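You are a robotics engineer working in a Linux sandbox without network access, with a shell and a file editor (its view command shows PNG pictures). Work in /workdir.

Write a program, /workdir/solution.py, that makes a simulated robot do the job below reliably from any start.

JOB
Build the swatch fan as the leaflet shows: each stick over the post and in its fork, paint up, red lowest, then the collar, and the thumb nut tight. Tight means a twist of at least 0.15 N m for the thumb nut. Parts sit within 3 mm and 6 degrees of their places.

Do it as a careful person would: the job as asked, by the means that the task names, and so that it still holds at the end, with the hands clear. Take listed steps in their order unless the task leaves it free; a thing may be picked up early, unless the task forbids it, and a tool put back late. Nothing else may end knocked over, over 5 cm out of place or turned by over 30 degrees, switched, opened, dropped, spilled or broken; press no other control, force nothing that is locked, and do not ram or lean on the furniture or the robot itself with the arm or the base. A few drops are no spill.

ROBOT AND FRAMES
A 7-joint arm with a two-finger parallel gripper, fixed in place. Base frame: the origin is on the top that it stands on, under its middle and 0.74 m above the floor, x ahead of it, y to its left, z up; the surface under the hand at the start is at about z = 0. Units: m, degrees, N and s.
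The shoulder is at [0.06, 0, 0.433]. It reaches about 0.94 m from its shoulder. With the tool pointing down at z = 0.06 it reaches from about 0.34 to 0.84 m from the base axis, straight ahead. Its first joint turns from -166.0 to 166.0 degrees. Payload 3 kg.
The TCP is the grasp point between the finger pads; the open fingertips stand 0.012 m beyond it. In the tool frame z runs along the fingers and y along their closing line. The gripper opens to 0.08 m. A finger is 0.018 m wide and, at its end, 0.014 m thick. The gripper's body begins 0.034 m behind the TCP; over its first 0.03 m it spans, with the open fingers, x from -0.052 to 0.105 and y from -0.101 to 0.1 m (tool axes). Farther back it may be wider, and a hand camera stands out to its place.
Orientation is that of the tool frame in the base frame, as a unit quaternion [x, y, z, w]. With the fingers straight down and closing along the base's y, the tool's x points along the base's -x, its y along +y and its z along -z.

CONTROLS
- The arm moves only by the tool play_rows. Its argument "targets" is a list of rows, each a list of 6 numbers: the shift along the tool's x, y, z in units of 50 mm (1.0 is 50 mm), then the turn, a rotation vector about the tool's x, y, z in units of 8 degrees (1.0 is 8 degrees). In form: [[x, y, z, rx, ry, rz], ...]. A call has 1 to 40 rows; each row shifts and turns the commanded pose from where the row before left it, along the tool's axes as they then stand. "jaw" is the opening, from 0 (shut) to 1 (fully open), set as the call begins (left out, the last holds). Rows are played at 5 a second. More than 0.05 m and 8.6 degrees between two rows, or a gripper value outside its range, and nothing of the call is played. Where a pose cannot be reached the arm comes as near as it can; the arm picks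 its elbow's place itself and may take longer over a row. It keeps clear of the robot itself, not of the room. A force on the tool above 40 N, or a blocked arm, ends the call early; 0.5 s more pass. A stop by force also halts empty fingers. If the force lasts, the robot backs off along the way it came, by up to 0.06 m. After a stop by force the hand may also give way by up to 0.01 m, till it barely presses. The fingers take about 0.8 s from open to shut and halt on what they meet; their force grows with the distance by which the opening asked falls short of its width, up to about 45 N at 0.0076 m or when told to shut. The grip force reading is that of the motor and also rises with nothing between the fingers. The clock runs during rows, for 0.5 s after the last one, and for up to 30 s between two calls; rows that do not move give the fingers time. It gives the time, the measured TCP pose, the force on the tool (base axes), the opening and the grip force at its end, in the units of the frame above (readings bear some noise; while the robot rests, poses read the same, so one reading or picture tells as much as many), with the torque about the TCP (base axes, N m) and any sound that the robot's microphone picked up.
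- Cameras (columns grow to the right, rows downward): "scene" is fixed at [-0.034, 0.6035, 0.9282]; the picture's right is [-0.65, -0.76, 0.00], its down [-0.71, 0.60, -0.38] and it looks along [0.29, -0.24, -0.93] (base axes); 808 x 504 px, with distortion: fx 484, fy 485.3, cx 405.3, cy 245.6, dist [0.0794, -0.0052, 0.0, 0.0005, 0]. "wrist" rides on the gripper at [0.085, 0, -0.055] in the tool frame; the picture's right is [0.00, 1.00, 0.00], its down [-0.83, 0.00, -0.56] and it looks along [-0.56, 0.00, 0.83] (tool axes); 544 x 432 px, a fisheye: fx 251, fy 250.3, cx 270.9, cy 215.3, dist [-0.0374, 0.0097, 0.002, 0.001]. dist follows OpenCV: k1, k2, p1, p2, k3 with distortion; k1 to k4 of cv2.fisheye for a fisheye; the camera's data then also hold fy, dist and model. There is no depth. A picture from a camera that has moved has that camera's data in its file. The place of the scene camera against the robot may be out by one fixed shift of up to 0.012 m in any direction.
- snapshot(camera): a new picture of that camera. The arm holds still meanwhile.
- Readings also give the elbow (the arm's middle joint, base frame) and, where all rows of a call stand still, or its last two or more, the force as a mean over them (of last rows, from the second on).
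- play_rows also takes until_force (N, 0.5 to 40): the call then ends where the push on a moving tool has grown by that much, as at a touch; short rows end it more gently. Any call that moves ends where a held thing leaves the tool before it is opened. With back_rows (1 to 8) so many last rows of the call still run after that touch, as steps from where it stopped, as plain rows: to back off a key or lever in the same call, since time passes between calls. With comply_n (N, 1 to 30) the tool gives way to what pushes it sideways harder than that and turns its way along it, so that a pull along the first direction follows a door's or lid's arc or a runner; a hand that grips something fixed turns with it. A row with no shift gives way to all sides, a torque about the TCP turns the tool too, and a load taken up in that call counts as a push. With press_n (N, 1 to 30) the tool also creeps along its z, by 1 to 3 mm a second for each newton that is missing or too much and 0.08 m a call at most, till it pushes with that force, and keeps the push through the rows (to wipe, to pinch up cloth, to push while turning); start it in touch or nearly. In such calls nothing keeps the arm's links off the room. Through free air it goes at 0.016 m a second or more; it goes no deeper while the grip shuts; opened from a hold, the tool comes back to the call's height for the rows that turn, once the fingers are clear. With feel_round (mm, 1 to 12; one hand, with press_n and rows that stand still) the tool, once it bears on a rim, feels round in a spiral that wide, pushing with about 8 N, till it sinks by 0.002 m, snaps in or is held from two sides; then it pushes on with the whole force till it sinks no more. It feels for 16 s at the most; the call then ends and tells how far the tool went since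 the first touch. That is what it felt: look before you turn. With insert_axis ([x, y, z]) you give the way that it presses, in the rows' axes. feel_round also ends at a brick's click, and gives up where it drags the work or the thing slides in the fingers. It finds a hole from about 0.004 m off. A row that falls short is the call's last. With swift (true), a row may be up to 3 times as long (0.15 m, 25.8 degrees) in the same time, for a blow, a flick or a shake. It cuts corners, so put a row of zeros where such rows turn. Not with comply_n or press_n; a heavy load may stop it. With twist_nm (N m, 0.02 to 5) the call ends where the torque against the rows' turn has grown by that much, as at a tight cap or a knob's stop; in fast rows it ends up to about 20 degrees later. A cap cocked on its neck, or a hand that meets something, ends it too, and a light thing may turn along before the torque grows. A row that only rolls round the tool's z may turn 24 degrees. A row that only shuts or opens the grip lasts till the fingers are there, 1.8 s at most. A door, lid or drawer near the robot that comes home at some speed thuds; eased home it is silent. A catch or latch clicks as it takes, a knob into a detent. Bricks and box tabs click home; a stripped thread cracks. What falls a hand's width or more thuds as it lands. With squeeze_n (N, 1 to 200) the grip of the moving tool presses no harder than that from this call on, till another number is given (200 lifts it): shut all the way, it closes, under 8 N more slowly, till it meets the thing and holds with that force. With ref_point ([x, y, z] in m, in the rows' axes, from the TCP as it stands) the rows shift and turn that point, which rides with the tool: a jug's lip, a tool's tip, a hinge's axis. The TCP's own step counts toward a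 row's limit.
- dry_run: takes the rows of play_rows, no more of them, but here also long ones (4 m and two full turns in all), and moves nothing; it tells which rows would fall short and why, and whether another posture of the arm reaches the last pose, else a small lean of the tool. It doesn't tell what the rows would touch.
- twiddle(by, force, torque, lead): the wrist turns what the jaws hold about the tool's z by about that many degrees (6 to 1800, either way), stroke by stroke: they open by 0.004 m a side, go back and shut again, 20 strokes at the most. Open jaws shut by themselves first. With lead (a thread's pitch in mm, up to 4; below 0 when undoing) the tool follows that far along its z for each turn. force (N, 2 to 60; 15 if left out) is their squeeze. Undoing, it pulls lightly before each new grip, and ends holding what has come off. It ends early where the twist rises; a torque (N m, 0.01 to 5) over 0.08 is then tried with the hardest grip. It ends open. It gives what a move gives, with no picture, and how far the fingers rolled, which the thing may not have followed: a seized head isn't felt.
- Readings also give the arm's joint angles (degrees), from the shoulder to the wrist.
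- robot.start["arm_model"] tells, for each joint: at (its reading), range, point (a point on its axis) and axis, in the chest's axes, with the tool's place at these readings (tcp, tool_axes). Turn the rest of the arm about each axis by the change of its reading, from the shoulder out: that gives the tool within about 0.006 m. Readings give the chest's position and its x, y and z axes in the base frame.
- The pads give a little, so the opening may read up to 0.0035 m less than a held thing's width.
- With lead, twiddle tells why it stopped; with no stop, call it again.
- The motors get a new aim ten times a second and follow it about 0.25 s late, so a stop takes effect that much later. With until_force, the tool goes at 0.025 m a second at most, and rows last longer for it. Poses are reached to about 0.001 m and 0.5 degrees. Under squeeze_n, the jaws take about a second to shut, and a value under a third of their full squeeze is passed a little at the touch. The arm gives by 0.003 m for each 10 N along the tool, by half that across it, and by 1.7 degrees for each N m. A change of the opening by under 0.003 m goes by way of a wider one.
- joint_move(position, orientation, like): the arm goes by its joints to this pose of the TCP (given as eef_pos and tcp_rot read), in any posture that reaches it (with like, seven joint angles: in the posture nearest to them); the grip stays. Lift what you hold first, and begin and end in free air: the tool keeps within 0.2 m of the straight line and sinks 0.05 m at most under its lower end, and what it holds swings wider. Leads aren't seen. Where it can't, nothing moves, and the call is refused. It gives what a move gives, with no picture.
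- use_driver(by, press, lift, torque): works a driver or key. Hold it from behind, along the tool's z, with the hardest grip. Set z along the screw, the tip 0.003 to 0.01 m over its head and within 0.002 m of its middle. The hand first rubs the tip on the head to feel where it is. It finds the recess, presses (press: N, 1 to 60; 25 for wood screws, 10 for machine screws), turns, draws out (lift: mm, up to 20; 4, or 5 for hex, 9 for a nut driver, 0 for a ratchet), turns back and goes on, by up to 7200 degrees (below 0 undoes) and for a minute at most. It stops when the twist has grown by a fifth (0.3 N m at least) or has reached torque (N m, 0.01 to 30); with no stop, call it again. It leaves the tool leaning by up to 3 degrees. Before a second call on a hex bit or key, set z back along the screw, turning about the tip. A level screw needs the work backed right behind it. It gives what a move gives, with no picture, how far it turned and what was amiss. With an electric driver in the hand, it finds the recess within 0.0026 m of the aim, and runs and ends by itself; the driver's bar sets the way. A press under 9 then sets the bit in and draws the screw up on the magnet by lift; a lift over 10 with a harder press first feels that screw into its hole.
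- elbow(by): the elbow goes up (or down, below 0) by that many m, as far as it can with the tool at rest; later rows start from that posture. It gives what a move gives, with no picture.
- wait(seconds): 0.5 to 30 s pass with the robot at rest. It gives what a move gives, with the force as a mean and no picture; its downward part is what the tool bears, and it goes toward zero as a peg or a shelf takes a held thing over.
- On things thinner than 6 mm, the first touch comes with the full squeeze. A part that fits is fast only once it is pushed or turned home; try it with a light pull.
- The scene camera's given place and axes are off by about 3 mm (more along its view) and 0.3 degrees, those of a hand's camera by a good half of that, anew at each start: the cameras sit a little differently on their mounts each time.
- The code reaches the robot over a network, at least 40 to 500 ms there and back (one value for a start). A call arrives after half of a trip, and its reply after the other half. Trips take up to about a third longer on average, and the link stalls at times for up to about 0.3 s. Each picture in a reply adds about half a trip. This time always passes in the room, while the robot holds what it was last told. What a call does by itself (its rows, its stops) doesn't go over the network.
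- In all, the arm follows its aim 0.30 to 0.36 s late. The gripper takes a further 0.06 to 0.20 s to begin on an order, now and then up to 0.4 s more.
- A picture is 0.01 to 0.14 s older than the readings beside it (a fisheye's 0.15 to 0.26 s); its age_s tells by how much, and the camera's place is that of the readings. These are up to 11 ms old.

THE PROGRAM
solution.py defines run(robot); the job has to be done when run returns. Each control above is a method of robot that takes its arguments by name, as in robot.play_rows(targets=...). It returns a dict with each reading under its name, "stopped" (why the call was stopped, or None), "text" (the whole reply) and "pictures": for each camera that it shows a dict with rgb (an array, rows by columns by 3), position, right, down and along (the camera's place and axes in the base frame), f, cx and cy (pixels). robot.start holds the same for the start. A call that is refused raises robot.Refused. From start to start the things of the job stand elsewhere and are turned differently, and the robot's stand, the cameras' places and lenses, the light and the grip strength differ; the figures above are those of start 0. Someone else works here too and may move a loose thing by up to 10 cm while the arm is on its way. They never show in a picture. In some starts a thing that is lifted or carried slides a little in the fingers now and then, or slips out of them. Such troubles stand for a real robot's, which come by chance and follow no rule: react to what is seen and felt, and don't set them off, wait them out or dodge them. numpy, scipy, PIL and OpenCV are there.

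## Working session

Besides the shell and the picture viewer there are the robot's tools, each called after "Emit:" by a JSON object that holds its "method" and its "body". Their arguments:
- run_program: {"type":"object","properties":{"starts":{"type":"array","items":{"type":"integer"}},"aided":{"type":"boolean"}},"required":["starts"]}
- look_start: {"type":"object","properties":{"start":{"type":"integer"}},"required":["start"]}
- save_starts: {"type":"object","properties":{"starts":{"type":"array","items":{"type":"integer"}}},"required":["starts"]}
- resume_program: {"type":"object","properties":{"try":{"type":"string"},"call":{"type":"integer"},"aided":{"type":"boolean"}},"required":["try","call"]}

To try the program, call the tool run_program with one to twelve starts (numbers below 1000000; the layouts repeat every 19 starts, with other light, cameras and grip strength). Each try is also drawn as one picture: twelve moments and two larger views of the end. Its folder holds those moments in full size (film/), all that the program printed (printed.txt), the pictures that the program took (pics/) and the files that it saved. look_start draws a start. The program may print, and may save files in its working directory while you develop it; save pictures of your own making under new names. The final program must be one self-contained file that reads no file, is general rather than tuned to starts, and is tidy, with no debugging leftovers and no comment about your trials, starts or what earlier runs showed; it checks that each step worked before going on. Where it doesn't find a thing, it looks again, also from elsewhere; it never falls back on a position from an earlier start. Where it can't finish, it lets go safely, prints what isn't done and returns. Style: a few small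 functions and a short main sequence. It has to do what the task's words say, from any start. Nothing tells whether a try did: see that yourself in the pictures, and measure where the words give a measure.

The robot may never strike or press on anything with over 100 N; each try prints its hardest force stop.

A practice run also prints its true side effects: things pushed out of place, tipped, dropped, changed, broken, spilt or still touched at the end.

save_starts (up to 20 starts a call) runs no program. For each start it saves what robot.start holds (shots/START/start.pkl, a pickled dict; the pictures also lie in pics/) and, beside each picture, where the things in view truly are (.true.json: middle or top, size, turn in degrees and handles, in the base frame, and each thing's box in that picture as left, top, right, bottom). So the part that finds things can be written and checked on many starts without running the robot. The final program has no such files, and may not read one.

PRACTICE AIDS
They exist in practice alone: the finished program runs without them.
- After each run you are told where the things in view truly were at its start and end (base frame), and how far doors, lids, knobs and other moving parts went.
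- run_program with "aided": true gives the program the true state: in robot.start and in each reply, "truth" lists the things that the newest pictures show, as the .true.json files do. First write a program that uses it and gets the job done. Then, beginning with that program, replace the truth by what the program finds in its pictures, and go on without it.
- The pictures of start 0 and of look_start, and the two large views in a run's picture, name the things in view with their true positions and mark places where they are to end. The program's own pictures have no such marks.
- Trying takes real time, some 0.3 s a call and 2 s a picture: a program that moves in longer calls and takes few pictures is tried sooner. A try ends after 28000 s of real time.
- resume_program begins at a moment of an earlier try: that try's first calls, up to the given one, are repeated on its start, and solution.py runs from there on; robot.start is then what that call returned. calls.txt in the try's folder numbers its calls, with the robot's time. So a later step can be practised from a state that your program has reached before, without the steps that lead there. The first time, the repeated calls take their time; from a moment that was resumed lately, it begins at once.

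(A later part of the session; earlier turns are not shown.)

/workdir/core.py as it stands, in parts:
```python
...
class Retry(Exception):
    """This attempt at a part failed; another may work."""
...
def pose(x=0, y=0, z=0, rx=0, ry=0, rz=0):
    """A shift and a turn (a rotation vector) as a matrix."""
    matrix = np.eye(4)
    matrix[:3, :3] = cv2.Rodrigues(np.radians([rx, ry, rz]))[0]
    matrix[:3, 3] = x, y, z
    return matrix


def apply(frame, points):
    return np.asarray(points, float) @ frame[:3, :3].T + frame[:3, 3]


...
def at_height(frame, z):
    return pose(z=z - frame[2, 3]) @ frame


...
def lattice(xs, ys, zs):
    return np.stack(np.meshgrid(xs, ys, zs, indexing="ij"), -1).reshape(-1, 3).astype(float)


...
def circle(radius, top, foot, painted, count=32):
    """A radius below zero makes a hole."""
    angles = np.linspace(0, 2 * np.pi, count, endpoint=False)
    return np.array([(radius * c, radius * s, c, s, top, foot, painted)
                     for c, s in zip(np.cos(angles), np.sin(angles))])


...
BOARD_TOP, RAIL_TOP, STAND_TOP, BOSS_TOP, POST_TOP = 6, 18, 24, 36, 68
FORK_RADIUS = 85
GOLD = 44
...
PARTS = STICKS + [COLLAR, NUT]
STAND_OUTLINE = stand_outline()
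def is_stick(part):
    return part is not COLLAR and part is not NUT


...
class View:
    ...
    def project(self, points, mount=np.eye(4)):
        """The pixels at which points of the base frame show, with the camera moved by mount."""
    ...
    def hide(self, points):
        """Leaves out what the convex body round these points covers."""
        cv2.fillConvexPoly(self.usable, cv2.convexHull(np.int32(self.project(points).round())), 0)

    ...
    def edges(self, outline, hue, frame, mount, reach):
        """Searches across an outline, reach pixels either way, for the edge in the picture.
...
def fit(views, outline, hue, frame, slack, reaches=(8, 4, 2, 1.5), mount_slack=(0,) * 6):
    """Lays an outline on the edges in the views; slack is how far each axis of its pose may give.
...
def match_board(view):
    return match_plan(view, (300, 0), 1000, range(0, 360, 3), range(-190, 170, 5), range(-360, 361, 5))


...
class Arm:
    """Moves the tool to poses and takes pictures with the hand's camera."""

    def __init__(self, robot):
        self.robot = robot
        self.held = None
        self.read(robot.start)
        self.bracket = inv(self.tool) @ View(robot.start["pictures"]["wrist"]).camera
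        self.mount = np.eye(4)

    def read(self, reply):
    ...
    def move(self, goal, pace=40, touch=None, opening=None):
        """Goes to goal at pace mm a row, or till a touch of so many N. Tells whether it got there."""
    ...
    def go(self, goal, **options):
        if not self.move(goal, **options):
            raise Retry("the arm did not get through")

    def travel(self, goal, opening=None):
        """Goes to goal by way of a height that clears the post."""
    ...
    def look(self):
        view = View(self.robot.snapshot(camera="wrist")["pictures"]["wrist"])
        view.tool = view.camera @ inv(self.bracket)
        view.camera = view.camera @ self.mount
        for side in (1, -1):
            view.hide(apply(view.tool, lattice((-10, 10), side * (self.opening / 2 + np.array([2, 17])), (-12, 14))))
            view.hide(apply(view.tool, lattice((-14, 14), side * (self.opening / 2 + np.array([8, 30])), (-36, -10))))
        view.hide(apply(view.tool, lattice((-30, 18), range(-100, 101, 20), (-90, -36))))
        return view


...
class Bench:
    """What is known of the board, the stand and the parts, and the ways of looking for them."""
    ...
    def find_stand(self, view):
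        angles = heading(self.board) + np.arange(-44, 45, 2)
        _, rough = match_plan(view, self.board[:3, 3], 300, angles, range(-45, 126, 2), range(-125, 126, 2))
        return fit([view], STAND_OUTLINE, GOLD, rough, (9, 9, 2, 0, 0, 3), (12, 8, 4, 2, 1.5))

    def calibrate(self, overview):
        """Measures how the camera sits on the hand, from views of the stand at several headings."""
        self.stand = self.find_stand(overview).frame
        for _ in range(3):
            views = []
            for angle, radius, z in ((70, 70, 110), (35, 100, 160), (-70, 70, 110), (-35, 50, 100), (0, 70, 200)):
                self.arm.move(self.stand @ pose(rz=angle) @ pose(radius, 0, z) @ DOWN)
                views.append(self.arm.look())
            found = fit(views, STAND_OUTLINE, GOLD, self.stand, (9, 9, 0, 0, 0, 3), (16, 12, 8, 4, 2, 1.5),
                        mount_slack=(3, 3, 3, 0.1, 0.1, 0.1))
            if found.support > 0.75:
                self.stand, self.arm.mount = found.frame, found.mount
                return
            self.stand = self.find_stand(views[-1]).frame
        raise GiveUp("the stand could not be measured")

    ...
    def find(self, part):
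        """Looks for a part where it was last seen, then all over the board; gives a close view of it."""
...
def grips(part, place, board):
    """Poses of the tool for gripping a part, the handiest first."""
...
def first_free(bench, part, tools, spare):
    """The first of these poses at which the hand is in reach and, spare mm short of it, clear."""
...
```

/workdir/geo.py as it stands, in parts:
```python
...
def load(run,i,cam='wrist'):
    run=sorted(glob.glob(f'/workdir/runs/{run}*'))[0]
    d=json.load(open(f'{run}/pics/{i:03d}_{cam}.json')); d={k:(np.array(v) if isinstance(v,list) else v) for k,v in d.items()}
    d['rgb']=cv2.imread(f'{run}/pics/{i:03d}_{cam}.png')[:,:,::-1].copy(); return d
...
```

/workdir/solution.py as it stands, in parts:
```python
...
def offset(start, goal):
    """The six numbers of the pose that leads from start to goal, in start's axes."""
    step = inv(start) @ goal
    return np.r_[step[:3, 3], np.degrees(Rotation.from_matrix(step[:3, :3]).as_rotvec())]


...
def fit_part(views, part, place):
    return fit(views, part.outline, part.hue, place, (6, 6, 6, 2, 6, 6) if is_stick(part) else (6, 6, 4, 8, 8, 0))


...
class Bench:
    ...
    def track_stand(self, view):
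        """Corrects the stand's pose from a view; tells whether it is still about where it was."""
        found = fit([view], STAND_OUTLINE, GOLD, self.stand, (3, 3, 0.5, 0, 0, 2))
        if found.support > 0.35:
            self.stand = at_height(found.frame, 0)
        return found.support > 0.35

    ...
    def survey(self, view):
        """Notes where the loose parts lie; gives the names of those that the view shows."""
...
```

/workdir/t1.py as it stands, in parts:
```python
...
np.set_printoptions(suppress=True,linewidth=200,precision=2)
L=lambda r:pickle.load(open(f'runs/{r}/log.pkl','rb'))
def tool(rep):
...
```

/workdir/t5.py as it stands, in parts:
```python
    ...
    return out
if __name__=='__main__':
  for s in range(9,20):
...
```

Emit:
{"method": "run_program", "body": {"starts": [8,10,0]}}

```text
start 8: the program ran to its end; ended at 378 s after 219 calls; force stops 0; side effects: none; picture: runs/009_start8/film.png
truly, at the start (base frame, m): red swatch stick middle [0.326, 0.243, 0.021], turned -90.0 degrees; orange swatch stick middle [0.326, 0.691, 0.021], turned -90.0 degrees; yellow swatch stick middle [0.326, 0.335, 0.021], turned -90.0 degrees; green swatch stick middle [0.326, 0.783, 0.021], turned -90.0 degrees; teal swatch stick middle [0.326, 0.197, 0.021], turned -90.0 degrees; blue swatch stick middle [0.326, 0.645, 0.021], turned -90.0 degrees; purple swatch stick middle [0.326, 0.737, 0.021], turned -90.0 degrees; pink swatch stick middle [0.326, 0.289, 0.021], turned -90.0 degrees; gold collar middle [0.191, 0.594, 0.01], turned -175.0 degrees; thumb nut middle [0.208, 0.421, 0.015], turned -153.0 degrees; black work board middle [0.315, 0.49, 0.009], turned -90.0 degrees; swatch stand middle [0.36, 0.49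, 0.037], turned -90.0 degrees
truly, at the end (base frame, m): red swatch stick middle [0.339, 0.548, 0.039], turned -20.0 degrees; orange swatch stick middle [0.326, 0.691, 0.021], turned -90.0 degrees; yellow swatch stick middle [0.326, 0.335, 0.021], turned -90.0 degrees; green swatch stick middle [0.326, 0.783, 0.021], turned -90.0 degrees; blue swatch stick middle [0.326, 0.645, 0.021], turned -90.0 degrees; purple swatch stick middle [0.326, 0.737, 0.021], turned -90.0 degrees; pink swatch stick middle [0.326, 0.289, 0.021], turned -90.0 degrees; gold collar middle [0.191, 0.594, 0.01], turned -175.0 degrees; thumb nut middle [0.208, 0.421, 0.015], turned -153.0 degrees; swatch stand middle [0.359, 0.49, 0.037], turned -90.0 degrees; black work board middle [0.315, 0.49, 0.009], turned -90.0 degrees; leaflet middle [0.595, 0.467, 0.133], turned -91.0 degrees
red stick: it does not sit in its place; trying again
red stick: it does not sit in its place; trying again
red stick: it does not sit in its place; trying again
red stick: it does not sit in its place; trying again
red stick: it does not sit in its place; trying again
red stick: it does not sit in its place; trying again
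red stick: it does not sit in its place; trying again
red stick: it does not sit in its place; trying again
Stopped: the red stick could not be fitted. Not fitted: red stick, orange stick, yellow stick, green stick, teal stick, blue stick, purple stick, pink stick, collar, thumb nut.
calls 220 time 377.6

start 10: the program ran to its end; ended at 366 s after 221 calls; force stops 0; side effects: none; picture: runs/009_start10/film.png
truly, at the start (base frame, m): red swatch stick middle [0.402, -0.059, 0.021], turned -135.0 degrees; orange swatch stick middle [0.719, 0.258, 0.021], turned -135.0 degrees; yellow swatch stick middle [0.467, 0.006, 0.021], turned -135.0 degrees; green swatch stick middle [0.784, 0.323, 0.021], turned -135.0 degrees; teal swatch stick middle [0.37, -0.091, 0.021], turned -135.0 degrees; blue swatch stick middle [0.687, 0.225, 0.021], turned -135.0 degrees; purple swatch stick middle [0.752, 0.29, 0.021], turned -135.0 degrees; pink swatch stick middle [0.435, -0.026, 0.021], turned -135.0 degrees; gold collar middle [0.619, 0.242, 0.01], turned 170.0 degrees; thumb nut middle [0.435, 0.132, 0.015], turned 94.0 degrees; swatch stand middle [0.601, 0.092, 0.037], turned -135.0 degrees; black work board middle [0.569, 0.124, 0.009], turned -135.0 degrees; leaflet middle [0.701, -0.128, 0.133], turned -135.0 degrees
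truly, at the end (base frame, m): red swatch stick middle [0.629, 0.147, 0.039], turned -65.0 degrees; orange swatch stick middle [0.719, 0.258, 0.021], turned -135.0 degrees; yellow swatch stick middle [0.467, 0.006, 0.021], turned -135.0 degrees; green swatch stick middle [0.784, 0.323, 0.021], turned -135.0 degrees; teal swatch stick middle [0.37, -0.091, 0.021], turned -135.0 degrees; blue swatch stick middle [0.687, 0.225, 0.021], turned -135.0 degrees; purple swatch stick middle [0.752, 0.29, 0.021], turned -135.0 degrees; pink swatch stick middle [0.435, -0.026, 0.021], turned -135.0 degrees; gold collar middle [0.619, 0.242, 0.01], turned 170.0 degrees; thumb nut middle [0.435, 0.132, 0.015], turned 94.0 degrees; swatch stand middle [0.601, 0.093, 0.037], turned -135.0 degrees; black work board middle [0.569, 0.124, 0.009], turned -135.0 degrees; leaflet middle [0.701, -0.128, 0.133], turned -135.0 degrees
red stick: it does not sit in its place; trying again
red stick: it does not sit in its place; trying again
red stick: it does not sit in its place; trying again
red stick: it does not sit in its place; trying again
red stick: it does not sit in its place; trying again
red stick: it does not sit in its place; trying again
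red stick: it does not sit in its place; trying again
red stick: it does not sit in its place; trying again
Stopped: the red stick could not be fitted. Not fitted: red stick, orange stick, yellow stick, green stick, teal stick, blue stick, purple stick, pink stick, collar, thumb nut.
calls 222 time 366.1

start 0: the program ran to its end; ended at 474 s after 225 calls; force stops 0; side effects: none; picture: runs/009_start0/film.png
truly, at the start (base frame, m): red swatch stick middle [0.276, 0.193, 0.021], turned -90.0 degrees; orange swatch stick middle [0.276, 0.641, 0.021], turned -90.0 degrees; yellow swatch stick middle [0.276, 0.285, 0.021], turned -90.0 degrees; green swatch stick middle [0.276, 0.733, 0.021], turned -90.0 degrees; teal swatch stick middle [0.276, 0.147, 0.021], turned -90.0 degrees; blue swatch stick middle [0.276, 0.595, 0.021], turned -90.0 degrees; purple swatch stick middle [0.276, 0.687, 0.021], turned -90.0 degrees; pink swatch stick middle [0.276, 0.239, 0.021], turned -90.0 degrees; gold collar middle [0.142, 0.637, 0.01], turned -76.0 degrees; thumb nut middle [0.104, 0.369, 0.013], turned -5.0 degrees; leaflet middle [0.539, 0.405, 0.133], turned -89.0 degrees; swatch stand middle [0.31, 0.44, 0.037], turned -90.0 degrees; black work board middle [0.265, 0.44, 0.009], turned -90.0 degrees; pink towel middle [0.312, -0.029, 0.027], its own corners [[0.26, 0.063, 0.003], [0.349, -0.032, 0.003], [0.232, -0.116, 0.006], [0.368, 0.084, 0.003]], 21% lying open
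truly, at the end (base frame, m): red swatch stick middle [0.291, 0.496, 0.039], turned -20.0 degrees; orange swatch stick middle [0.276, 0.641, 0.021], turned -90.0 degrees; yellow swatch stick middle [0.276, 0.285, 0.021], turned -90.0 degrees; green swatch stick middle [0.276, 0.733, 0.021], turned -90.0 degrees; teal swatch stick middle [0.276, 0.147, 0.021], turned -90.0 degrees; blue swatch stick middle [0.276, 0.595, 0.021], turned -90.0 degrees; purple swatch stick middle [0.276, 0.687, 0.021], turned -90.0 degrees; pink swatch stick middle [0.276, 0.239, 0.021], turned -90.0 degrees; gold collar middle [0.142, 0.637, 0.01], turned -76.0 degrees; thumb nut middle [0.104, 0.369, 0.013], turned -5.0 degrees; swatch stand middle [0.311, 0.439, 0.037], turned -90.0 degrees; black work board middle [0.265, 0.44, 0.009], turned -90.0 degrees; leaflet middle [0.539, 0.405, 0.133], turned -89.0 degrees
red stick: it does not sit in its place; trying again
red stick: it does not sit in its place; trying again
red stick: it does not sit in its place; trying again
red stick: it does not sit in its place; trying again
red stick: it does not sit in its place; trying again
red stick: it does not sit in its place; trying again
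red stick: it does not sit in its place; trying again
red stick: it does not sit in its place; trying again
Stopped: the red stick could not be fitted. Not fitted: red stick, orange stick, yellow stick, green stick, teal stick, blue stick, purple stick, pink stick, collar, thumb nut.
calls 226 time 473.4
```

```bash
cd /workdir && head -60 runs/009_start8/log.txt | cut -c1-220; grep '>' runs/009_start0/log.txt | head -12
cat > rp.py <<'E'
import pickle,glob,sys,time
import core
from core import *
np.set_printoptions(suppress=True,linewidth=200,precision=2)
class Run:
    """offline access to a logged run"""
    def __init__(s,name):
        s.dir=sorted(glob.glob(f'runs/{name}*'))[0];s.log=pickle.load(open(s.dir+'/log.pkl','rb'));s.start=s.log[0][2];s.i=0
        s.arm=Arm(s);s.bench=Bench(s.arm);s.pics=[i for i,l in enumerate(s.log) if l[0]=='snapshot' and l[1]['camera']=='wrist']
        s.txt={int(l.split()[0]):l for l in open(s.dir+'/log.txt') if l[0].isdigit()}
        c=[i for i in s.pics if 'calibrate' in s.txt[i]]
        if c:
            v=s.view([i for i in s.pics if i<c[0]][-1]);s.bench.board=match_board(v)[1];S=s.bench.find_stand(v)
            f=fit([s.view(i) for i in c[-5:]],STAND_OUTLINE,GOLD,getattr(S,'frame',S),(9,9,0,0,0,3),(16,12,8,4,2,1.5),mount_slack=(3,3,3,.1,.1,.1));s.bench.stand=f.frame;s.arm.mount=f.mount
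    def snapshot(s,camera): return s.log[s.i][2]
    def view(s,i):
        s.i=i;s.arm.held=None;s.arm.read([r for _,_,r in s.log[:i] if 'eef_pos' in r][-1]);return s.arm.look()
def draw(v,items=(),s=4,pad=15,full=False):
    im=cv2.resize(np.clip(255*(v.rgb/255)**.75,0,255).astype(np.uint8)[:,:,::-1],None,fx=s,fy=s,interpolation=cv2.INTER_CUBIC);A=[]
    cs=cv2.findContours(cv2.resize(np.uint8(v.usable),None,fx=s,fy=s),cv2.RETR_LIST,cv2.CHAIN_APPROX_SIMPLE)[0];cv2.drawContours(im,cs,-1,(255,255,0),1)
    for o,h,T in items:
        P,n,f,_=v.edges(o,h,T,np.eye(4),2);uv=v.project(apply(T,P));A.append(uv)
        for p,q in zip(uv,f):
            cv2.circle(im,tuple(np.int32((p+.5)*s)),1,(255,0,255),-1)
            if np.isfinite(q[0]):cv2.circle(im,tuple(np.int32((q+.5)*s)),1,(0,255,0),-1)
    if full or not A: return im[::-1,::-1]
    A=np.vstack(A);lo=(np.maximum(A.min(0)-pad,0)*s).astype(int);hi=((A.max(0)+pad)*s).astype(int)
    return im[lo[1]:hi[1],lo[0]:hi[0]][::-1,::-1]
def row(ims):
    h=max(i.shape[0] for i in ims);return np.hstack([np.pad(i,((0,h-i.shape[0]),(0,4),(0,0))) for i in ims])
def col(ims):
    w=max(i.shape[1] for i in ims);return np.vstack([np.pad(i,((0,4),(0,w-i.shape[1]),(0,0))) for i in ims])
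def sheet(ims,n=3): cv2.imwrite('v/a.png',col([row(ims[i:i+n]) for i in range(0,len(ims),n)]))
P={p.name.split()[0]:p for p in PARTS}
if __name__=='__main__':
    r=Run(sys.argv[1]);ims=[]
    for i in sys.argv[2:]:
        im=np.ascontiguousarray(r.log[int(i)][2]['pictures']['wrist']['rgb'][::-1,::-1,::-1]);cv2.putText(im,i,(5,20),0,.6,(0,255,255),2);ims.append(im)
    sheet(ims)
E
```

```text
1 find_board play 3  t=2 [132.5 372.4 349.9] F [0.9, -1.2, -0.2] w 79.9  
2 find_board play 8  t=5 [303.5 484.1 349.3] F [0.3, -0.2, -0.2] w 79.9  
3 find_board snapshot 
4 calibrate play 11  t=9 [345.4 558.  110.9] F [0.2, 0.2, -0.4] w 79.9  
5 calibrate snapshot 
6 calibrate play 7  t=11 [402.6 550.1 160.8] F [-0.4, 0.1, -0.6] w 79.9  
7 calibrate snapshot 
8 calibrate play 16  t=15 [344.6 426.2 111. ] F [-0.1, -0.3, 0.3] w 79.9  
9 calibrate snapshot 
10 calibrate play 7  t=18 [360.7 462.9 100.6] F [0.8, -0.5, 0.0] w 79.9  
11 calibrate snapshot 
12 calibrate play 7  t=20 [389.1 491.4 200.4] F [0.1, -0.7, 0.0] w 79.9  
13 calibrate snapshot 
   > calibrate ('[-1.1 -4.   0.4  0.   0.  -0.1]', '[-1.  -2.3 -0.6 -0.1 -0.   0. ]')
14 pick/find/look_over dry_run 
15 pick/find/look_over play 10 {'jaw': 0.75} t=27 [387.7 242.9 130.1] F [-0.5, -1.2, 0.4] w 59.9  
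16 pick/find/look_over snapshot 
17 pick/first_free dry_run 
   > first_free ('red stick', 'place', '[ -56.3 -250.9   18.1    0.     0.9   -0.1]', 'tool', '[ -16.2 -251.    26.7    0.     0.9   -0.1]')
18 pick play 5 {'jaw': 0.28} t=32 [304.7 244.   93.4] F [-0.9, 0.1, -0.3] w 22.2  
19 pick play 5  t=34 [304.9 243.7  56.2] F [-0.2, 0.9, -0.2] w 22.2  
20 pick snapshot 
21 pick/first_free dry_run 
   > first_free ('red stick', 'place', '[ -56.1 -251.1   19.4    0.     0.5   -0.1]', 'tool', '[ -16.  -251.1   28.3    0.     0.5   -0.1]')
22 pick play 4  t=36 [304.9 244.3  47.8] F [-0.5, 0.4, 0.8] w 22.2  
23 pick play 10 {'until_force': 3} t=39 [304.3 243.6  28.2] F [0.1, 1.3, 0.5] w 22.2  
24 pick play 3 {'jaw': 0.0} t=40 [304.3 243.6  28.1] F [-1.0, -0.1, -0.5] w 10.6  
25 pick play 6  t=42 [303.9 243.6  57.8] F [-0.2, -0.2, -0.8] w 10.6  
26 pick snapshot 
   > in_hand ('red stick', '[-39.4   0.8  -9.1   0.   -0.6  -0. ]')
27 put_on_post/hover play 5  t=44 [304.  244.4  91.5] F [-0.1, 0.1, -0.6] w 10.6  
28 put_on_post/hover play 11  t=48 [332.5 528.5  92.3] F [0.4, 0.3, -0.3] w 10.6  
29 put_on_post/hover play 3  t=49 [333.2 527.6  84.8] F [-0.3, 1.1, 0.1] w 10.6  
30 put_on_post/hover snapshot 
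   > in_hand ('red stick', '[-39.2   0.8  -9.3   0.1  -0.9   0. ]')
31 put_on_post play 4  t=51 [333.4 527.9  80. ] F [0.8, 0.1, 0.2] w 10.6  
32 put_on_post play 13 {'until_force': 3} t=54 [333.6 527.2  70.3] F [-0.3, -0.4, 0.2] w 10.6  
33 put_on_post play 18 {'until_force': 4} t=59 [333.2 527.2  46. ] F [-1.5, 0.8, 3.1] w 10.6  
34 install play 3 {'jaw': 0.25} t=60 [333.1 527.1  44.6] F [0.0, -0.1, 0.3] w 19.6  
35 install play 6  t=62 [332.9 526.8  89. ] F [0.5, 0.0, -0.1] w 19.6  
36 install snapshot 
   > is_seated ('red stick', np.False_)
37 let_go play 3 {'jaw': 0.34} t=64 [332.8 526.7  88.8] F [0.0, 0.3, -0.4] w 27.6  
38 let_go play 4  t=66 [332.7 526.5 118. ] F [1.1, 0.0, 1.0] w 27.6  
39 pick/find/look_over dry_run 
40 pick/find/look_over play 11 {'jaw': 0.75} t=69 [400.7 548.8 129.6] F [0.4, 0.2, -0.4] w 59.6  
41 pick/find/look_over snapshot 
42 pick/first_free dry_run 
   > first_free ('red stick', 'place', '[-0.7 -4.5 35.7 -0.1  0.5 70. ]', 'tool', '[13.1 33.2 44.6 -0.1  0.5 70. ]')
43 pick play 11 {'jaw': 0.28} t=76 [333.6 528.   91.5] F [-1.0, -0.2, 0.8] w 21.5  
44 pick play 4  t=78 [333.8 528.6  74.8] F [0.7, -0.5, -0.1] w 21.5  
45 pick snapshot 
46 pick/first_free dry_run 
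   > first_free ('red stick', 'place', '[-1.  -4.2 37.5  0.   0.5 69.9]', 'tool', '[12.8 33.4 46.4  0.   0.5 69.9]')
47 pick play 4  t=80 [332.7 527.7  66.8] F [-0.1, 0.1, 0.7] w 21.5  
48 pick play 11 {'until_force': 3} t=83 [332.8 528.6  46.9] F [-0.7, 0.1, 0.2] w 21.5  
49 pick play 3 {'jaw': 0.0} t=85 [333.2 528.4  47. ] F [1.0, -0.7, 0.1] w 10.5  
50 pick play 6  t=87 [333.6 528.1  77.1] F [0.6, 0.1, -0.1] w 10.5  
51 pick snapshot 
   > in_hand ('red stick', '[-40.6   0.9 -10.7  -0.1  -0.9  -0. ]')
   > calibrate ('[ 5.7 -0.8  0.4  0.   0.   0.1]', '[-0.2  1.5  2.5 -0.   0.  -0. ]')
   > first_free ('red stick', 'place', '[ -49.7 -247.4   17.9    0.     0.3    0.1]', 'tool', '[   0.3 -247.4   26.8    0.     0.3    0.1]')
   > first_free ('red stick', 'place', '[ -49.3 -247.4   19.5   -0.1    0.2    0.1]', 'tool', '[   0.7 -247.3   28.5   -0.1    0.2    0.1]')
   > in_hand ('red stick', '[-49.6  -0.6  -7.2   0.2  -0.5   0.1]')
   > in_hand ('red stick', '[-49.7  -0.6  -7.1   0.2  -0.3   0.1]')
   > is_seated ('red stick', np.False_)
   > first_free ('red stick', 'place', '[ 6.5 -1.5 35.9 -0.   0.4 70.3]', 'tool', '[20.  36.2 44.8 -0.   0.4 70.3]')
   > first_free ('red stick', 'place', '[ 6.3 -1.1 38.2 -0.4  0.4 70.3]', 'tool', '[19.8 36.7 47.  -0.4  0.4 70.3]')
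   > in_hand ('red stick', '[-37.9  -0.2 -10.3   0.1  -0.5  -0.3]')
   > in_hand ('red stick', '[-37.7  -0.3 -10.5   0.1  -0.7  -0.2]')
   > is_seated ('red stick', np.False_)
   > first_free ('red stick', 'place', '[ 5.7 -1.6 36.  -0.   0.5 70.1]', 'tool', '[19.4 36.  44.9 -0.   0.5 70.1]')
```

```bash
cd /workdir && ls -l --time-style=full-iso runs/009_start*/{log.txt,solution.py,film.png} | awk '{print $7,$9}'; cat > t6.py <<'E'
from rp import *
r=Run('009_start8');b=r.bench;p=P['red'];v=r.view(36);print(b.track_stand(v));seat=b.stand@p.seat
f=fit([v],p.outline,p.hue,seat,(1,1,3,1,3,4));print(offset(seat,f.frame),f.support);ims=[draw(v,[(p.outline,p.hue,f.frame)]),draw(v,[(STAND_OUTLINE,44,b.stand)],2,full=True)]
v0,v1=r.view(16),r.view(20);t=time.time();print(b.survey(v0),time.time()-t);T=b.places[p.name]
for vs in([v0],[v1],[v0,v1]):
    f=fit_part(vs,p,T);print(offset(b.board,f.frame),f.support)
ims.append(draw(v1,[(p.outline,p.hue,f.frame)],5));ims.append(draw(v0,[(p.outline,p.hue,f.frame)],4))
sheet(ims,4)
E
python3 t6.py
```

```text
00:00:00.000000000 runs/009_start0/film.png
16:39:11.250904390 runs/009_start0/log.txt
16:30:12.939939380 runs/009_start0/solution.py
00:00:00.000000000 runs/009_start10/film.png
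16:37:31.583259887 runs/009_start10/log.txt
16:30:13.068834823 runs/009_start10/solution.py
00:00:00.000000000 runs/009_start8/film.png
16:37:40.131518408 runs/009_start8/log.txt
16:30:13.444704426 runs/009_start8/solution.py
True
[ 0.3  -0.3   0.44  0.03  0.05 -0.06] 0.8067226890756303
['red stick', 'yellow stick', 'teal stick', 'pink stick', 'collar'] 1.8095691204071045
[ -56.31 -250.93   18.12    0.07    0.93   -0.1 ] 0.907563025210084
[ -55.43 -251.16   18.3     0.12   -0.07   -0.05] 0.8839285714285714
[ -56.1  -251.09   19.42    0.04    0.45   -0.06] 0.8583690987124464
```

View /workdir/v/a.png

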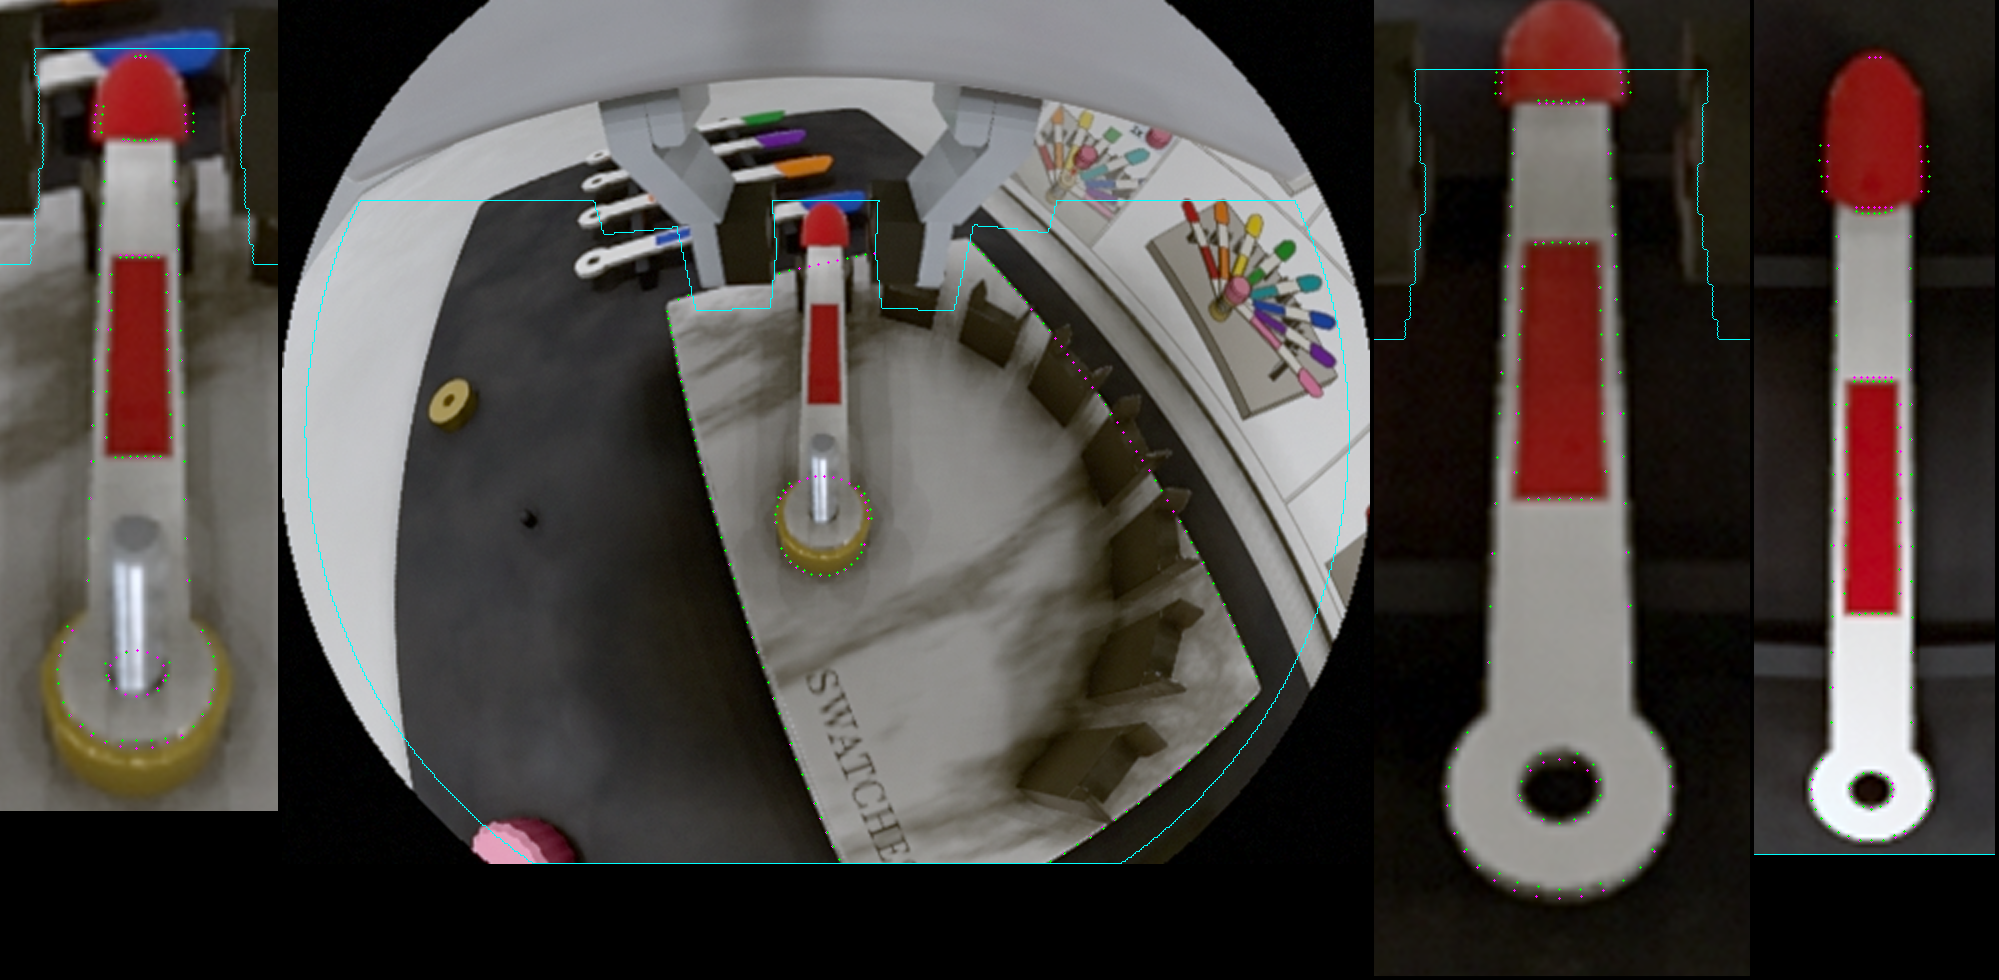

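```bash
cd /workdir && cat > ed.py <<'E'
def edit(*pairs,f='core.py'):
    s=open(f).read()
    for a,b in zip(pairs[::2],pairs[1::2]):
        if isinstance(a,tuple):
            assert s.count(a[0])==1,a;i=s.index(a[0]);j=s.index(a[1],i+1) if a[1] else len(s);s=s[:i]+b+s[j:]
        else:
            assert s.count(a)==1,(s.count(a),a);s=s.replace(a,b)
    open(f,'w').write(s)
E
python3 - <<'E'
from ed import edit
edit('''        view.hide(apply(view.tool, lattice((-30, 18), range(-100, 101, 20), (-90, -36))))
''','''        for y in range(-100, 100, 20):
            view.hide(apply(view.tool, lattice([18], (y, y + 20), (-60, -36))))
''',
'''    hole, fork = apply(inv(seat) @ found.frame, [(0, 0, 0), (FORK_RADIUS * is_stick(part), 0, 0)])
''','''    marks = [(0, 0, 0), (FORK_RADIUS * is_stick(part), 0, 0)]
    hole, fork = apply(inv(seat) @ found.frame, marks) - marks
''',
"min(x + 60, 110)","min(x + 35, 110)",
"rough, (9, 9, 2, 0, 0, 3)","rough, (9, 9, 0, 0, 0, 3)",
("    arm, views = bench.arm, [bench.find(part)]","    arm.go(tool @ pose(z=-20)"),'''    arm = bench.arm
    bench.find(part)
    for looks in range(3):
        place = bench.places[part.name]
        tool = first_free(bench, part, grips(part, place, bench.board), 4)
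        if looks and norm(offset(tool @ pose(z=-30), arm.aim)) < 8:
            break
        arm.travel(tool @ pose(z=-30), opening=part.width + 10)
        found = fit_part(arm.look(), part, place, 1)
        if found.support < 0.5:
            raise Retry("it is no longer where it was")
        bench.places[part.name] = found.frame
''',
"    arm.go(tool @ pose(z=-20), pace=8)\n    arm.move(tool, pace=4, touch=3)","    arm.go(tool @ pose(z=-20), pace=8)\n    arm.move(tool, pace=4, touch=3)",
("def fit_part(","\n\n# ------"),'''def fit_part(view, part, place, slack):
    turns = (2, 6, 6) if is_stick(part) else (8, 8, 0)
    return fit([view], part.outline, part.hue, place, (slack, slack, 4, *turns))
''',
"fit_part([view], part, place) for","fit_part(view, part, place, 6) for",
"; gives a close view of it.",".","""< 50:
                    return view""","""< 50:
                    return""",
"        arm.travel(at_height(seat, POST_TOP + 8) @ inv(grip))","        arm.travel(at_height(seat @ inv(grip), CLEAR_HEIGHT))",
'''        z = max(POST_TOP + 24, goal[2, 3])
        if self.tool[2, 3] < POST_TOP + 20:
            self.go(at_height(self.aim, POST_TOP + 24), pace=15)
        self.go(at_height(goal, z), opening=opening)
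        if z > goal[2, 3]:''','''        if self.tool[2, 3] < CLEAR_HEIGHT - 3:
            self.go(at_height(self.aim, CLEAR_HEIGHT), pace=15)
        self.go(at_height(goal, max(CLEAR_HEIGHT, goal[2, 3])), opening=opening)
        if goal[2, 3] < CLEAR_HEIGHT - 1:''',
"FINGERTIP = 12.4\n","FINGERTIP = 12.4\nCLEAR_HEIGHT = POST_TOP + 23\n",
)
E
cat core.py tail.py > solution.py
```

```text
(no output)
```

Emit:
{"method": "run_program", "body": {"starts": [8,10,0,3,7,17]}}

```text
start 8: the program ran to its end; ended at 536 s after 362 calls; force stops 1, the hardest at 40 N; side effects: none; picture: runs/010_start8/film.png
truly, at the start (base frame, m): red swatch stick middle [0.326, 0.243, 0.021], turned -90.0 degrees; orange swatch stick middle [0.326, 0.691, 0.021], turned -90.0 degrees; yellow swatch stick middle [0.326, 0.335, 0.021], turned -90.0 degrees; green swatch stick middle [0.326, 0.783, 0.021], turned -90.0 degrees; teal swatch stick middle [0.326, 0.197, 0.021], turned -90.0 degrees; blue swatch stick middle [0.326, 0.645, 0.021], turned -90.0 degrees; purple swatch stick middle [0.326, 0.737, 0.021], turned -90.0 degrees; pink swatch stick middle [0.326, 0.289, 0.021], turned -90.0 degrees; gold collar middle [0.191, 0.594, 0.01], turned -175.0 degrees; thumb nut middle [0.208, 0.421, 0.015], turned -153.0 degrees; black work board middle [0.315, 0.49, 0.009], turned -90.0 degrees; swatch stand middle [0.36, 0.49, 0.037], turned -90.0 degrees
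truly, at the end (base frame, m): red swatch stick middle [0.341, 0.548, 0.038], turned -20.0 degrees; orange swatch stick middle [0.359, 0.538, 0.041], turned -40.0 degrees; yellow swatch stick middle [0.373, 0.521, 0.043], turned -60.0 degrees; green swatch stick middle [0.38, 0.501, 0.046], turned -80.0 degrees; teal swatch stick middle [0.38, 0.48, 0.048], turned -100.0 degrees; blue swatch stick middle [0.373, 0.46, 0.051], turned -120.0 degrees; purple swatch stick middle [0.359, 0.443, 0.053], turned -140.0 degrees; pink swatch stick middle [0.341, 0.433, 0.055], turned -160.0 degrees; gold collar middle [0.191, 0.594, 0.01], turned -175.0 degrees; thumb nut middle [0.208, 0.421, 0.015], turned -153.0 degrees; black work board middle [0.315, 0.49, 0.009], turned -90.0 degrees; swatch stand middle [0.36, 0.49, 0.037], turned -90.0 degrees; leaflet middle [0.595, 0.467, 0.133], turned -91.0 degrees
green stick: it had to be set down for a better grip; trying again
purple stick: it had to be set down for a better grip; trying again
collar: the fingers did not get it; trying again
collar: it is no longer where it was; trying again
collar: it is no longer where it was; trying again
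collar: it is no longer where it was; trying again
collar: it is no longer where it was; trying again
collar: the fingers did not get it; trying again
collar: the fingers did not get it; trying again
collar: it is no longer where it was; trying again
Stopped: the collar could not be fitted. Not fitted: collar, thumb nut.
calls 363 time 536.3

start 10: the program ran to its end; ended at 439 s after 299 calls; force stops 0; side effects: none; picture: runs/010_start10/film.png
truly, at the start (base frame, m): red swatch stick middle [0.402, -0.059, 0.021], turned -135.0 degrees; orange swatch stick middle [0.719, 0.258, 0.021], turned -135.0 degrees; yellow swatch stick middle [0.467, 0.006, 0.021], turned -135.0 degrees; green swatch stick middle [0.784, 0.323, 0.021], turned -135.0 degrees; teal swatch stick middle [0.37, -0.091, 0.021], turned -135.0 degrees; blue swatch stick middle [0.687, 0.225, 0.021], turned -135.0 degrees; purple swatch stick middle [0.752, 0.29, 0.021], turned -135.0 degrees; pink swatch stick middle [0.435, -0.026, 0.021], turned -135.0 degrees; gold collar middle [0.619, 0.242, 0.01], turned 170.0 degrees; thumb nut middle [0.435, 0.132, 0.015], turned 94.0 degrees; swatch stand middle [0.601, 0.092, 0.037], turned -135.0 degrees; black work board middle [0.569, 0.124, 0.009], turned -135.0 degrees; leaflet middle [0.701, -0.128, 0.133], turned -135.0 degrees
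truly, at the end (base frame, m): red swatch stick middle [0.627, 0.146, 0.038], turned -65.0 degrees; orange swatch stick middle [0.633, 0.126, 0.041], turned -85.0 degrees; yellow swatch stick middle [0.631, 0.105, 0.043], turned -105.0 degrees; green swatch stick middle [0.622, 0.086, 0.046], turned -125.0 degrees; teal swatch stick middle [0.607, 0.07, 0.048], turned -145.0 degrees; blue swatch stick middle [0.588, 0.061, 0.051], turned -165.0 degrees; purple swatch stick middle [0.567, 0.059, 0.053], turned 175.0 degrees; pink swatch stick middle [0.547, 0.064, 0.055], turned 155.0 degrees; gold collar middle [0.5, 0.158, 0.01], turned 156.0 degrees; thumb nut middle [0.435, 0.132, 0.015], turned 94.0 degrees; black work board middle [0.569, 0.124, 0.009], turned -135.0 degrees; swatch stand middle [0.6, 0.092, 0.037], turned -135.0 degrees; leaflet middle [0.701, -0.128, 0.133], turned -135.0 degrees
collar: it had to be set down for a better grip; trying again
collar: it is no longer where it was; trying again
collar: it is no longer where it was; trying again
collar: it is no longer where it was; trying again
collar: it is no longer where it was; trying again
collar: it is no longer where it was; trying again
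collar: it had to be set down for a better grip; trying again
collar: it is no longer where it was; trying again
Stopped: the collar could not be fitted. Not fitted: collar, thumb nut.
calls 300 time 438.6

start 0: the program ran to its end; ended at 473 s after 253 calls; force stops 0; side effects: none; picture: runs/010_start0/film.png
truly, at the start (base frame, m): red swatch stick middle [0.276, 0.193, 0.021], turned -90.0 degrees; orange swatch stick middle [0.276, 0.641, 0.021], turned -90.0 degrees; yellow swatch stick middle [0.276, 0.285, 0.021], turned -90.0 degrees; green swatch stick middle [0.276, 0.733, 0.021], turned -90.0 degrees; teal swatch stick middle [0.276, 0.147, 0.021], turned -90.0 degrees; blue swatch stick middle [0.276, 0.595, 0.021], turned -90.0 degrees; purple swatch stick middle [0.276, 0.687, 0.021], turned -90.0 degrees; pink swatch stick middle [0.276, 0.239, 0.021], turned -90.0 degrees; gold collar middle [0.142, 0.637, 0.01], turned -76.0 degrees; thumb nut middle [0.104, 0.369, 0.013], turned -5.0 degrees; leaflet middle [0.539, 0.405, 0.133], turned -89.0 degrees; swatch stand middle [0.31, 0.44, 0.037], turned -90.0 degrees; black work board middle [0.265, 0.44, 0.009], turned -90.0 degrees; pink towel middle [0.312, -0.029, 0.027], its own corners [[0.26, 0.063, 0.003], [0.349, -0.032, 0.003], [0.232, -0.116, 0.006], [0.368, 0.084, 0.003]], 21% lying open
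truly, at the end (base frame, m): red swatch stick middle [0.291, 0.497, 0.038], turned -21.0 degrees; orange swatch stick middle [0.309, 0.487, 0.041], turned -40.0 degrees; yellow swatch stick middle [0.323, 0.471, 0.043], turned -60.0 degrees; green swatch stick middle [0.33, 0.451, 0.046], turned -80.0 degrees; teal swatch stick middle [0.33, 0.43, 0.048], turned -100.0 degrees; blue swatch stick middle [0.323, 0.41, 0.051], turned -120.0 degrees; purple swatch stick middle [0.31, 0.394, 0.053], turned -140.0 degrees; pink swatch stick middle [0.291, 0.383, 0.055], turned -160.0 degrees; gold collar middle [0.142, 0.637, 0.01], turned -76.0 degrees; thumb nut middle [0.104, 0.369, 0.013], turned -5.0 degrees; black work board middle [0.265, 0.44, 0.009], turned -90.0 degrees; swatch stand middle [0.31, 0.44, 0.037], turned -90.0 degrees; leaflet middle [0.539, 0.405, 0.133], turned -89.0 degrees
Stopped: the collar was not found. Not fitted: collar, thumb nut.
calls 254 time 472.9

start 3: the program ran to its end; ended at 658 s after 351 calls; force stops 0; side effects: none; picture: runs/010_start3/film.png
truly, at the start (base frame, m): red swatch stick middle [0.143, -0.276, 0.021], turned 180.0 degrees; orange swatch stick middle [0.591, -0.276, 0.021], turned 180.0 degrees; yellow swatch stick middle [0.235, -0.276, 0.021], turned 180.0 degrees; green swatch stick middle [0.683, -0.276, 0.021], turned 180.0 degrees; teal swatch stick middle [0.097, -0.276, 0.021], turned 180.0 degrees; blue swatch stick middle [0.545, -0.276, 0.021], turned 180.0 degrees; purple swatch stick middle [0.637, -0.276, 0.021], turned 180.0 degrees; pink swatch stick middle [0.189, -0.276, 0.021], turned 180.0 degrees; gold collar middle [0.756, -0.227, 0.004], turned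 -70.0 degrees; thumb nut middle [0.476, -0.168, 0.015], turned 40.0 degrees; leaflet middle [0.343, -0.542, 0.133], turned -178.0 degrees; swatch stand middle [0.39, -0.31, 0.037], turned 180.0 degrees; black work board middle [0.39, -0.265, 0.009], turned 180.0 degrees
truly, at the end (base frame, m): red swatch stick middle [0.446, -0.29, 0.039], turned -110.0 degrees; orange swatch stick middle [0.435, -0.308, 0.041], turned -130.0 degrees; yellow swatch stick middle [0.419, -0.322, 0.044], turned -150.0 degrees; green swatch stick middle [0.399, -0.33, 0.046], turned -170.0 degrees; teal swatch stick middle [0.378, -0.33, 0.048], turned 170.0 degrees; blue swatch stick middle [0.358, -0.323, 0.051], turned 150.0 degrees; purple swatch stick middle [0.342, -0.309, 0.053], turned 130.0 degrees; pink swatch stick middle [0.331, -0.29, 0.056], turned 111.0 degrees; gold collar middle [0.389, -0.27, 0.06], turned -69.0 degrees; thumb nut middle [0.389, -0.269, 0.072], turned -131.0 degrees; swatch stand middle [0.389, -0.309, 0.037], turned -180.0 degrees; black work board middle [0.39, -0.265, 0.009], turned 180.0 degrees; leaflet middle [0.343, -0.542, 0.133], turned -178.0 degrees
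thumb nut: it slipped out of the fingers; trying again
thumb nut: it is no longer where it was; trying again
thumb nut: it had to be set down for a better grip; trying again
thumb nut: it had to be set down for a better grip; trying again
The fan is built and the thumb nut is tight.
calls 352 time 657.8

start 7: the program ran to its end; ended at 592 s after 274 calls; force stops 0; side effects: none; picture: runs/010_start7/film.png
truly, at the start (base frame, m): red swatch stick middle [0.402, -0.059, 0.021], turned -135.0 degrees; orange swatch stick middle [0.719, 0.258, 0.021], turned -135.0 degrees; yellow swatch stick middle [0.467, 0.006, 0.021], turned -135.0 degrees; green swatch stick middle [0.784, 0.323, 0.021], turned -135.0 degrees; teal swatch stick middle [0.37, -0.091, 0.021], turned -135.0 degrees; blue swatch stick middle [0.687, 0.226, 0.021], turned -135.0 degrees; purple swatch stick middle [0.752, 0.291, 0.021], turned -135.0 degrees; pink swatch stick middle [0.435, -0.026, 0.021], turned -135.0 degrees; gold collar middle [0.404, 0.083, 0.01], turned 151.0 degrees; thumb nut middle [0.476, 0.265, 0.012], turned -151.0 degrees; leaflet middle [0.778, -0.055, 0.133], turned -137.0 degrees; swatch stand middle [0.601, 0.092, 0.037], turned -135.0 degrees; pink towel middle [0.271, -0.241, 0.027], its own corners [[0.3, -0.139, 0.003], [0.295, -0.27, 0.003], [0.152, -0.246, 0.006], [0.39, -0.201, 0.003]], 21% lying open; black work board middle [0.569, 0.124, 0.009], turned -135.0 degrees
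truly, at the end (base frame, m): red swatch stick middle [0.625, 0.147, 0.039], turned -64.0 degrees; orange swatch stick middle [0.631, 0.127, 0.041], turned -84.0 degrees; yellow swatch stick middle [0.629, 0.106, 0.044], turned -104.0 degrees; green swatch stick middle [0.62, 0.086, 0.046], turned -124.0 degrees; teal swatch stick middle [0.606, 0.071, 0.048], turned -144.0 degrees; blue swatch stick middle [0.587, 0.061, 0.051], turned -164.0 degrees; purple swatch stick middle [0.565, 0.06, 0.053], turned 176.0 degrees; pink swatch stick middle [0.545, 0.065, 0.056], turned 156.0 degrees; thumb nut middle [0.57, 0.12, 0.072], turned 69.0 degrees; swatch stand middle [0.598, 0.092, 0.037], turned -134.0 degrees; black work board middle [0.569, 0.124, 0.009], turned -135.0 degrees; leaflet middle [0.778, -0.055, 0.133], turned -137.0 degrees
thumb nut: it is no longer where it was; trying again
The fan is built and the thumb nut is tight.
calls 275 time 592.2

start 17: the program ran to its end; ended at 565 s after 378 calls; force stops 0; side effects: none; picture: runs/010_start17/film.png
truly, at the start (base frame, m): red swatch stick middle [0.367, -0.023, 0.021], turned -135.0 degrees; orange swatch stick middle [0.684, 0.293, 0.021], turned -135.0 degrees; yellow swatch stick middle [0.432, 0.042, 0.021], turned -135.0 degrees; green swatch stick middle [0.749, 0.358, 0.021], turned -135.0 degrees; teal swatch stick middle [0.334, -0.056, 0.021], turned -135.0 degrees; blue swatch stick middle [0.651, 0.261, 0.021], turned -135.0 degrees; purple swatch stick middle [0.716, 0.326, 0.021], turned -135.0 degrees; pink swatch stick middle [0.4, 0.009, 0.021], turned -135.0 degrees; gold collar middle [0.48, -0.055, 0.01], turned 170.0 degrees; thumb nut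 middle [0.53, 0.31, 0.015], turned 139.0 degrees; black work board middle [0.534, 0.159, 0.009], turned -135.0 degrees; swatch stand middle [0.566, 0.127, 0.037], turned -135.0 degrees
truly, at the end (base frame, m): red swatch stick middle [0.593, 0.182, 0.038], turned -65.0 degrees; orange swatch stick middle [0.599, 0.161, 0.041], turned -85.0 degrees; yellow swatch stick middle [0.596, 0.14, 0.043], turned -105.0 degrees; green swatch stick middle [0.588, 0.121, 0.046], turned -125.0 degrees; teal swatch stick middle [0.573, 0.105, 0.048], turned -145.0 degrees; blue swatch stick middle [0.554, 0.096, 0.051], turned -165.0 degrees; purple swatch stick middle [0.532, 0.095, 0.053], turned 175.0 degrees; pink swatch stick middle [0.512, 0.101, 0.055], turned 155.0 degrees; gold collar middle [0.48, -0.055, 0.01], turned 170.0 degrees; thumb nut middle [0.53, 0.31, 0.015], turned 139.0 degrees; swatch stand middle [0.566, 0.127, 0.037], turned -135.0 degrees; black work board middle [0.534, 0.159, 0.009], turned -135.0 degrees; leaflet middle [0.746, -0.021, 0.133], turned -136.0 degrees; pink towel middle [0.236, -0.206, 0.027], its own corners [[0.264, -0.104, 0.003], [0.26, -0.234, 0.003], [0.117, -0.211, 0.006], [0.355, -0.166, 0.003]], 21% lying open
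collar: the fingers did not get it; trying again
collar: the fingers did not get it; trying again
collar: the fingers did not get it; trying again
collar: the fingers did not get it; trying again
collar: the fingers did not get it; trying again
collar: the fingers did not get it; trying again
collar: the fingers did not get it; trying again
collar: the fingers did not get it; trying again
Stopped: the collar could not be fitted. Not fitted: collar, thumb nut.
calls 379 time 564.8
```

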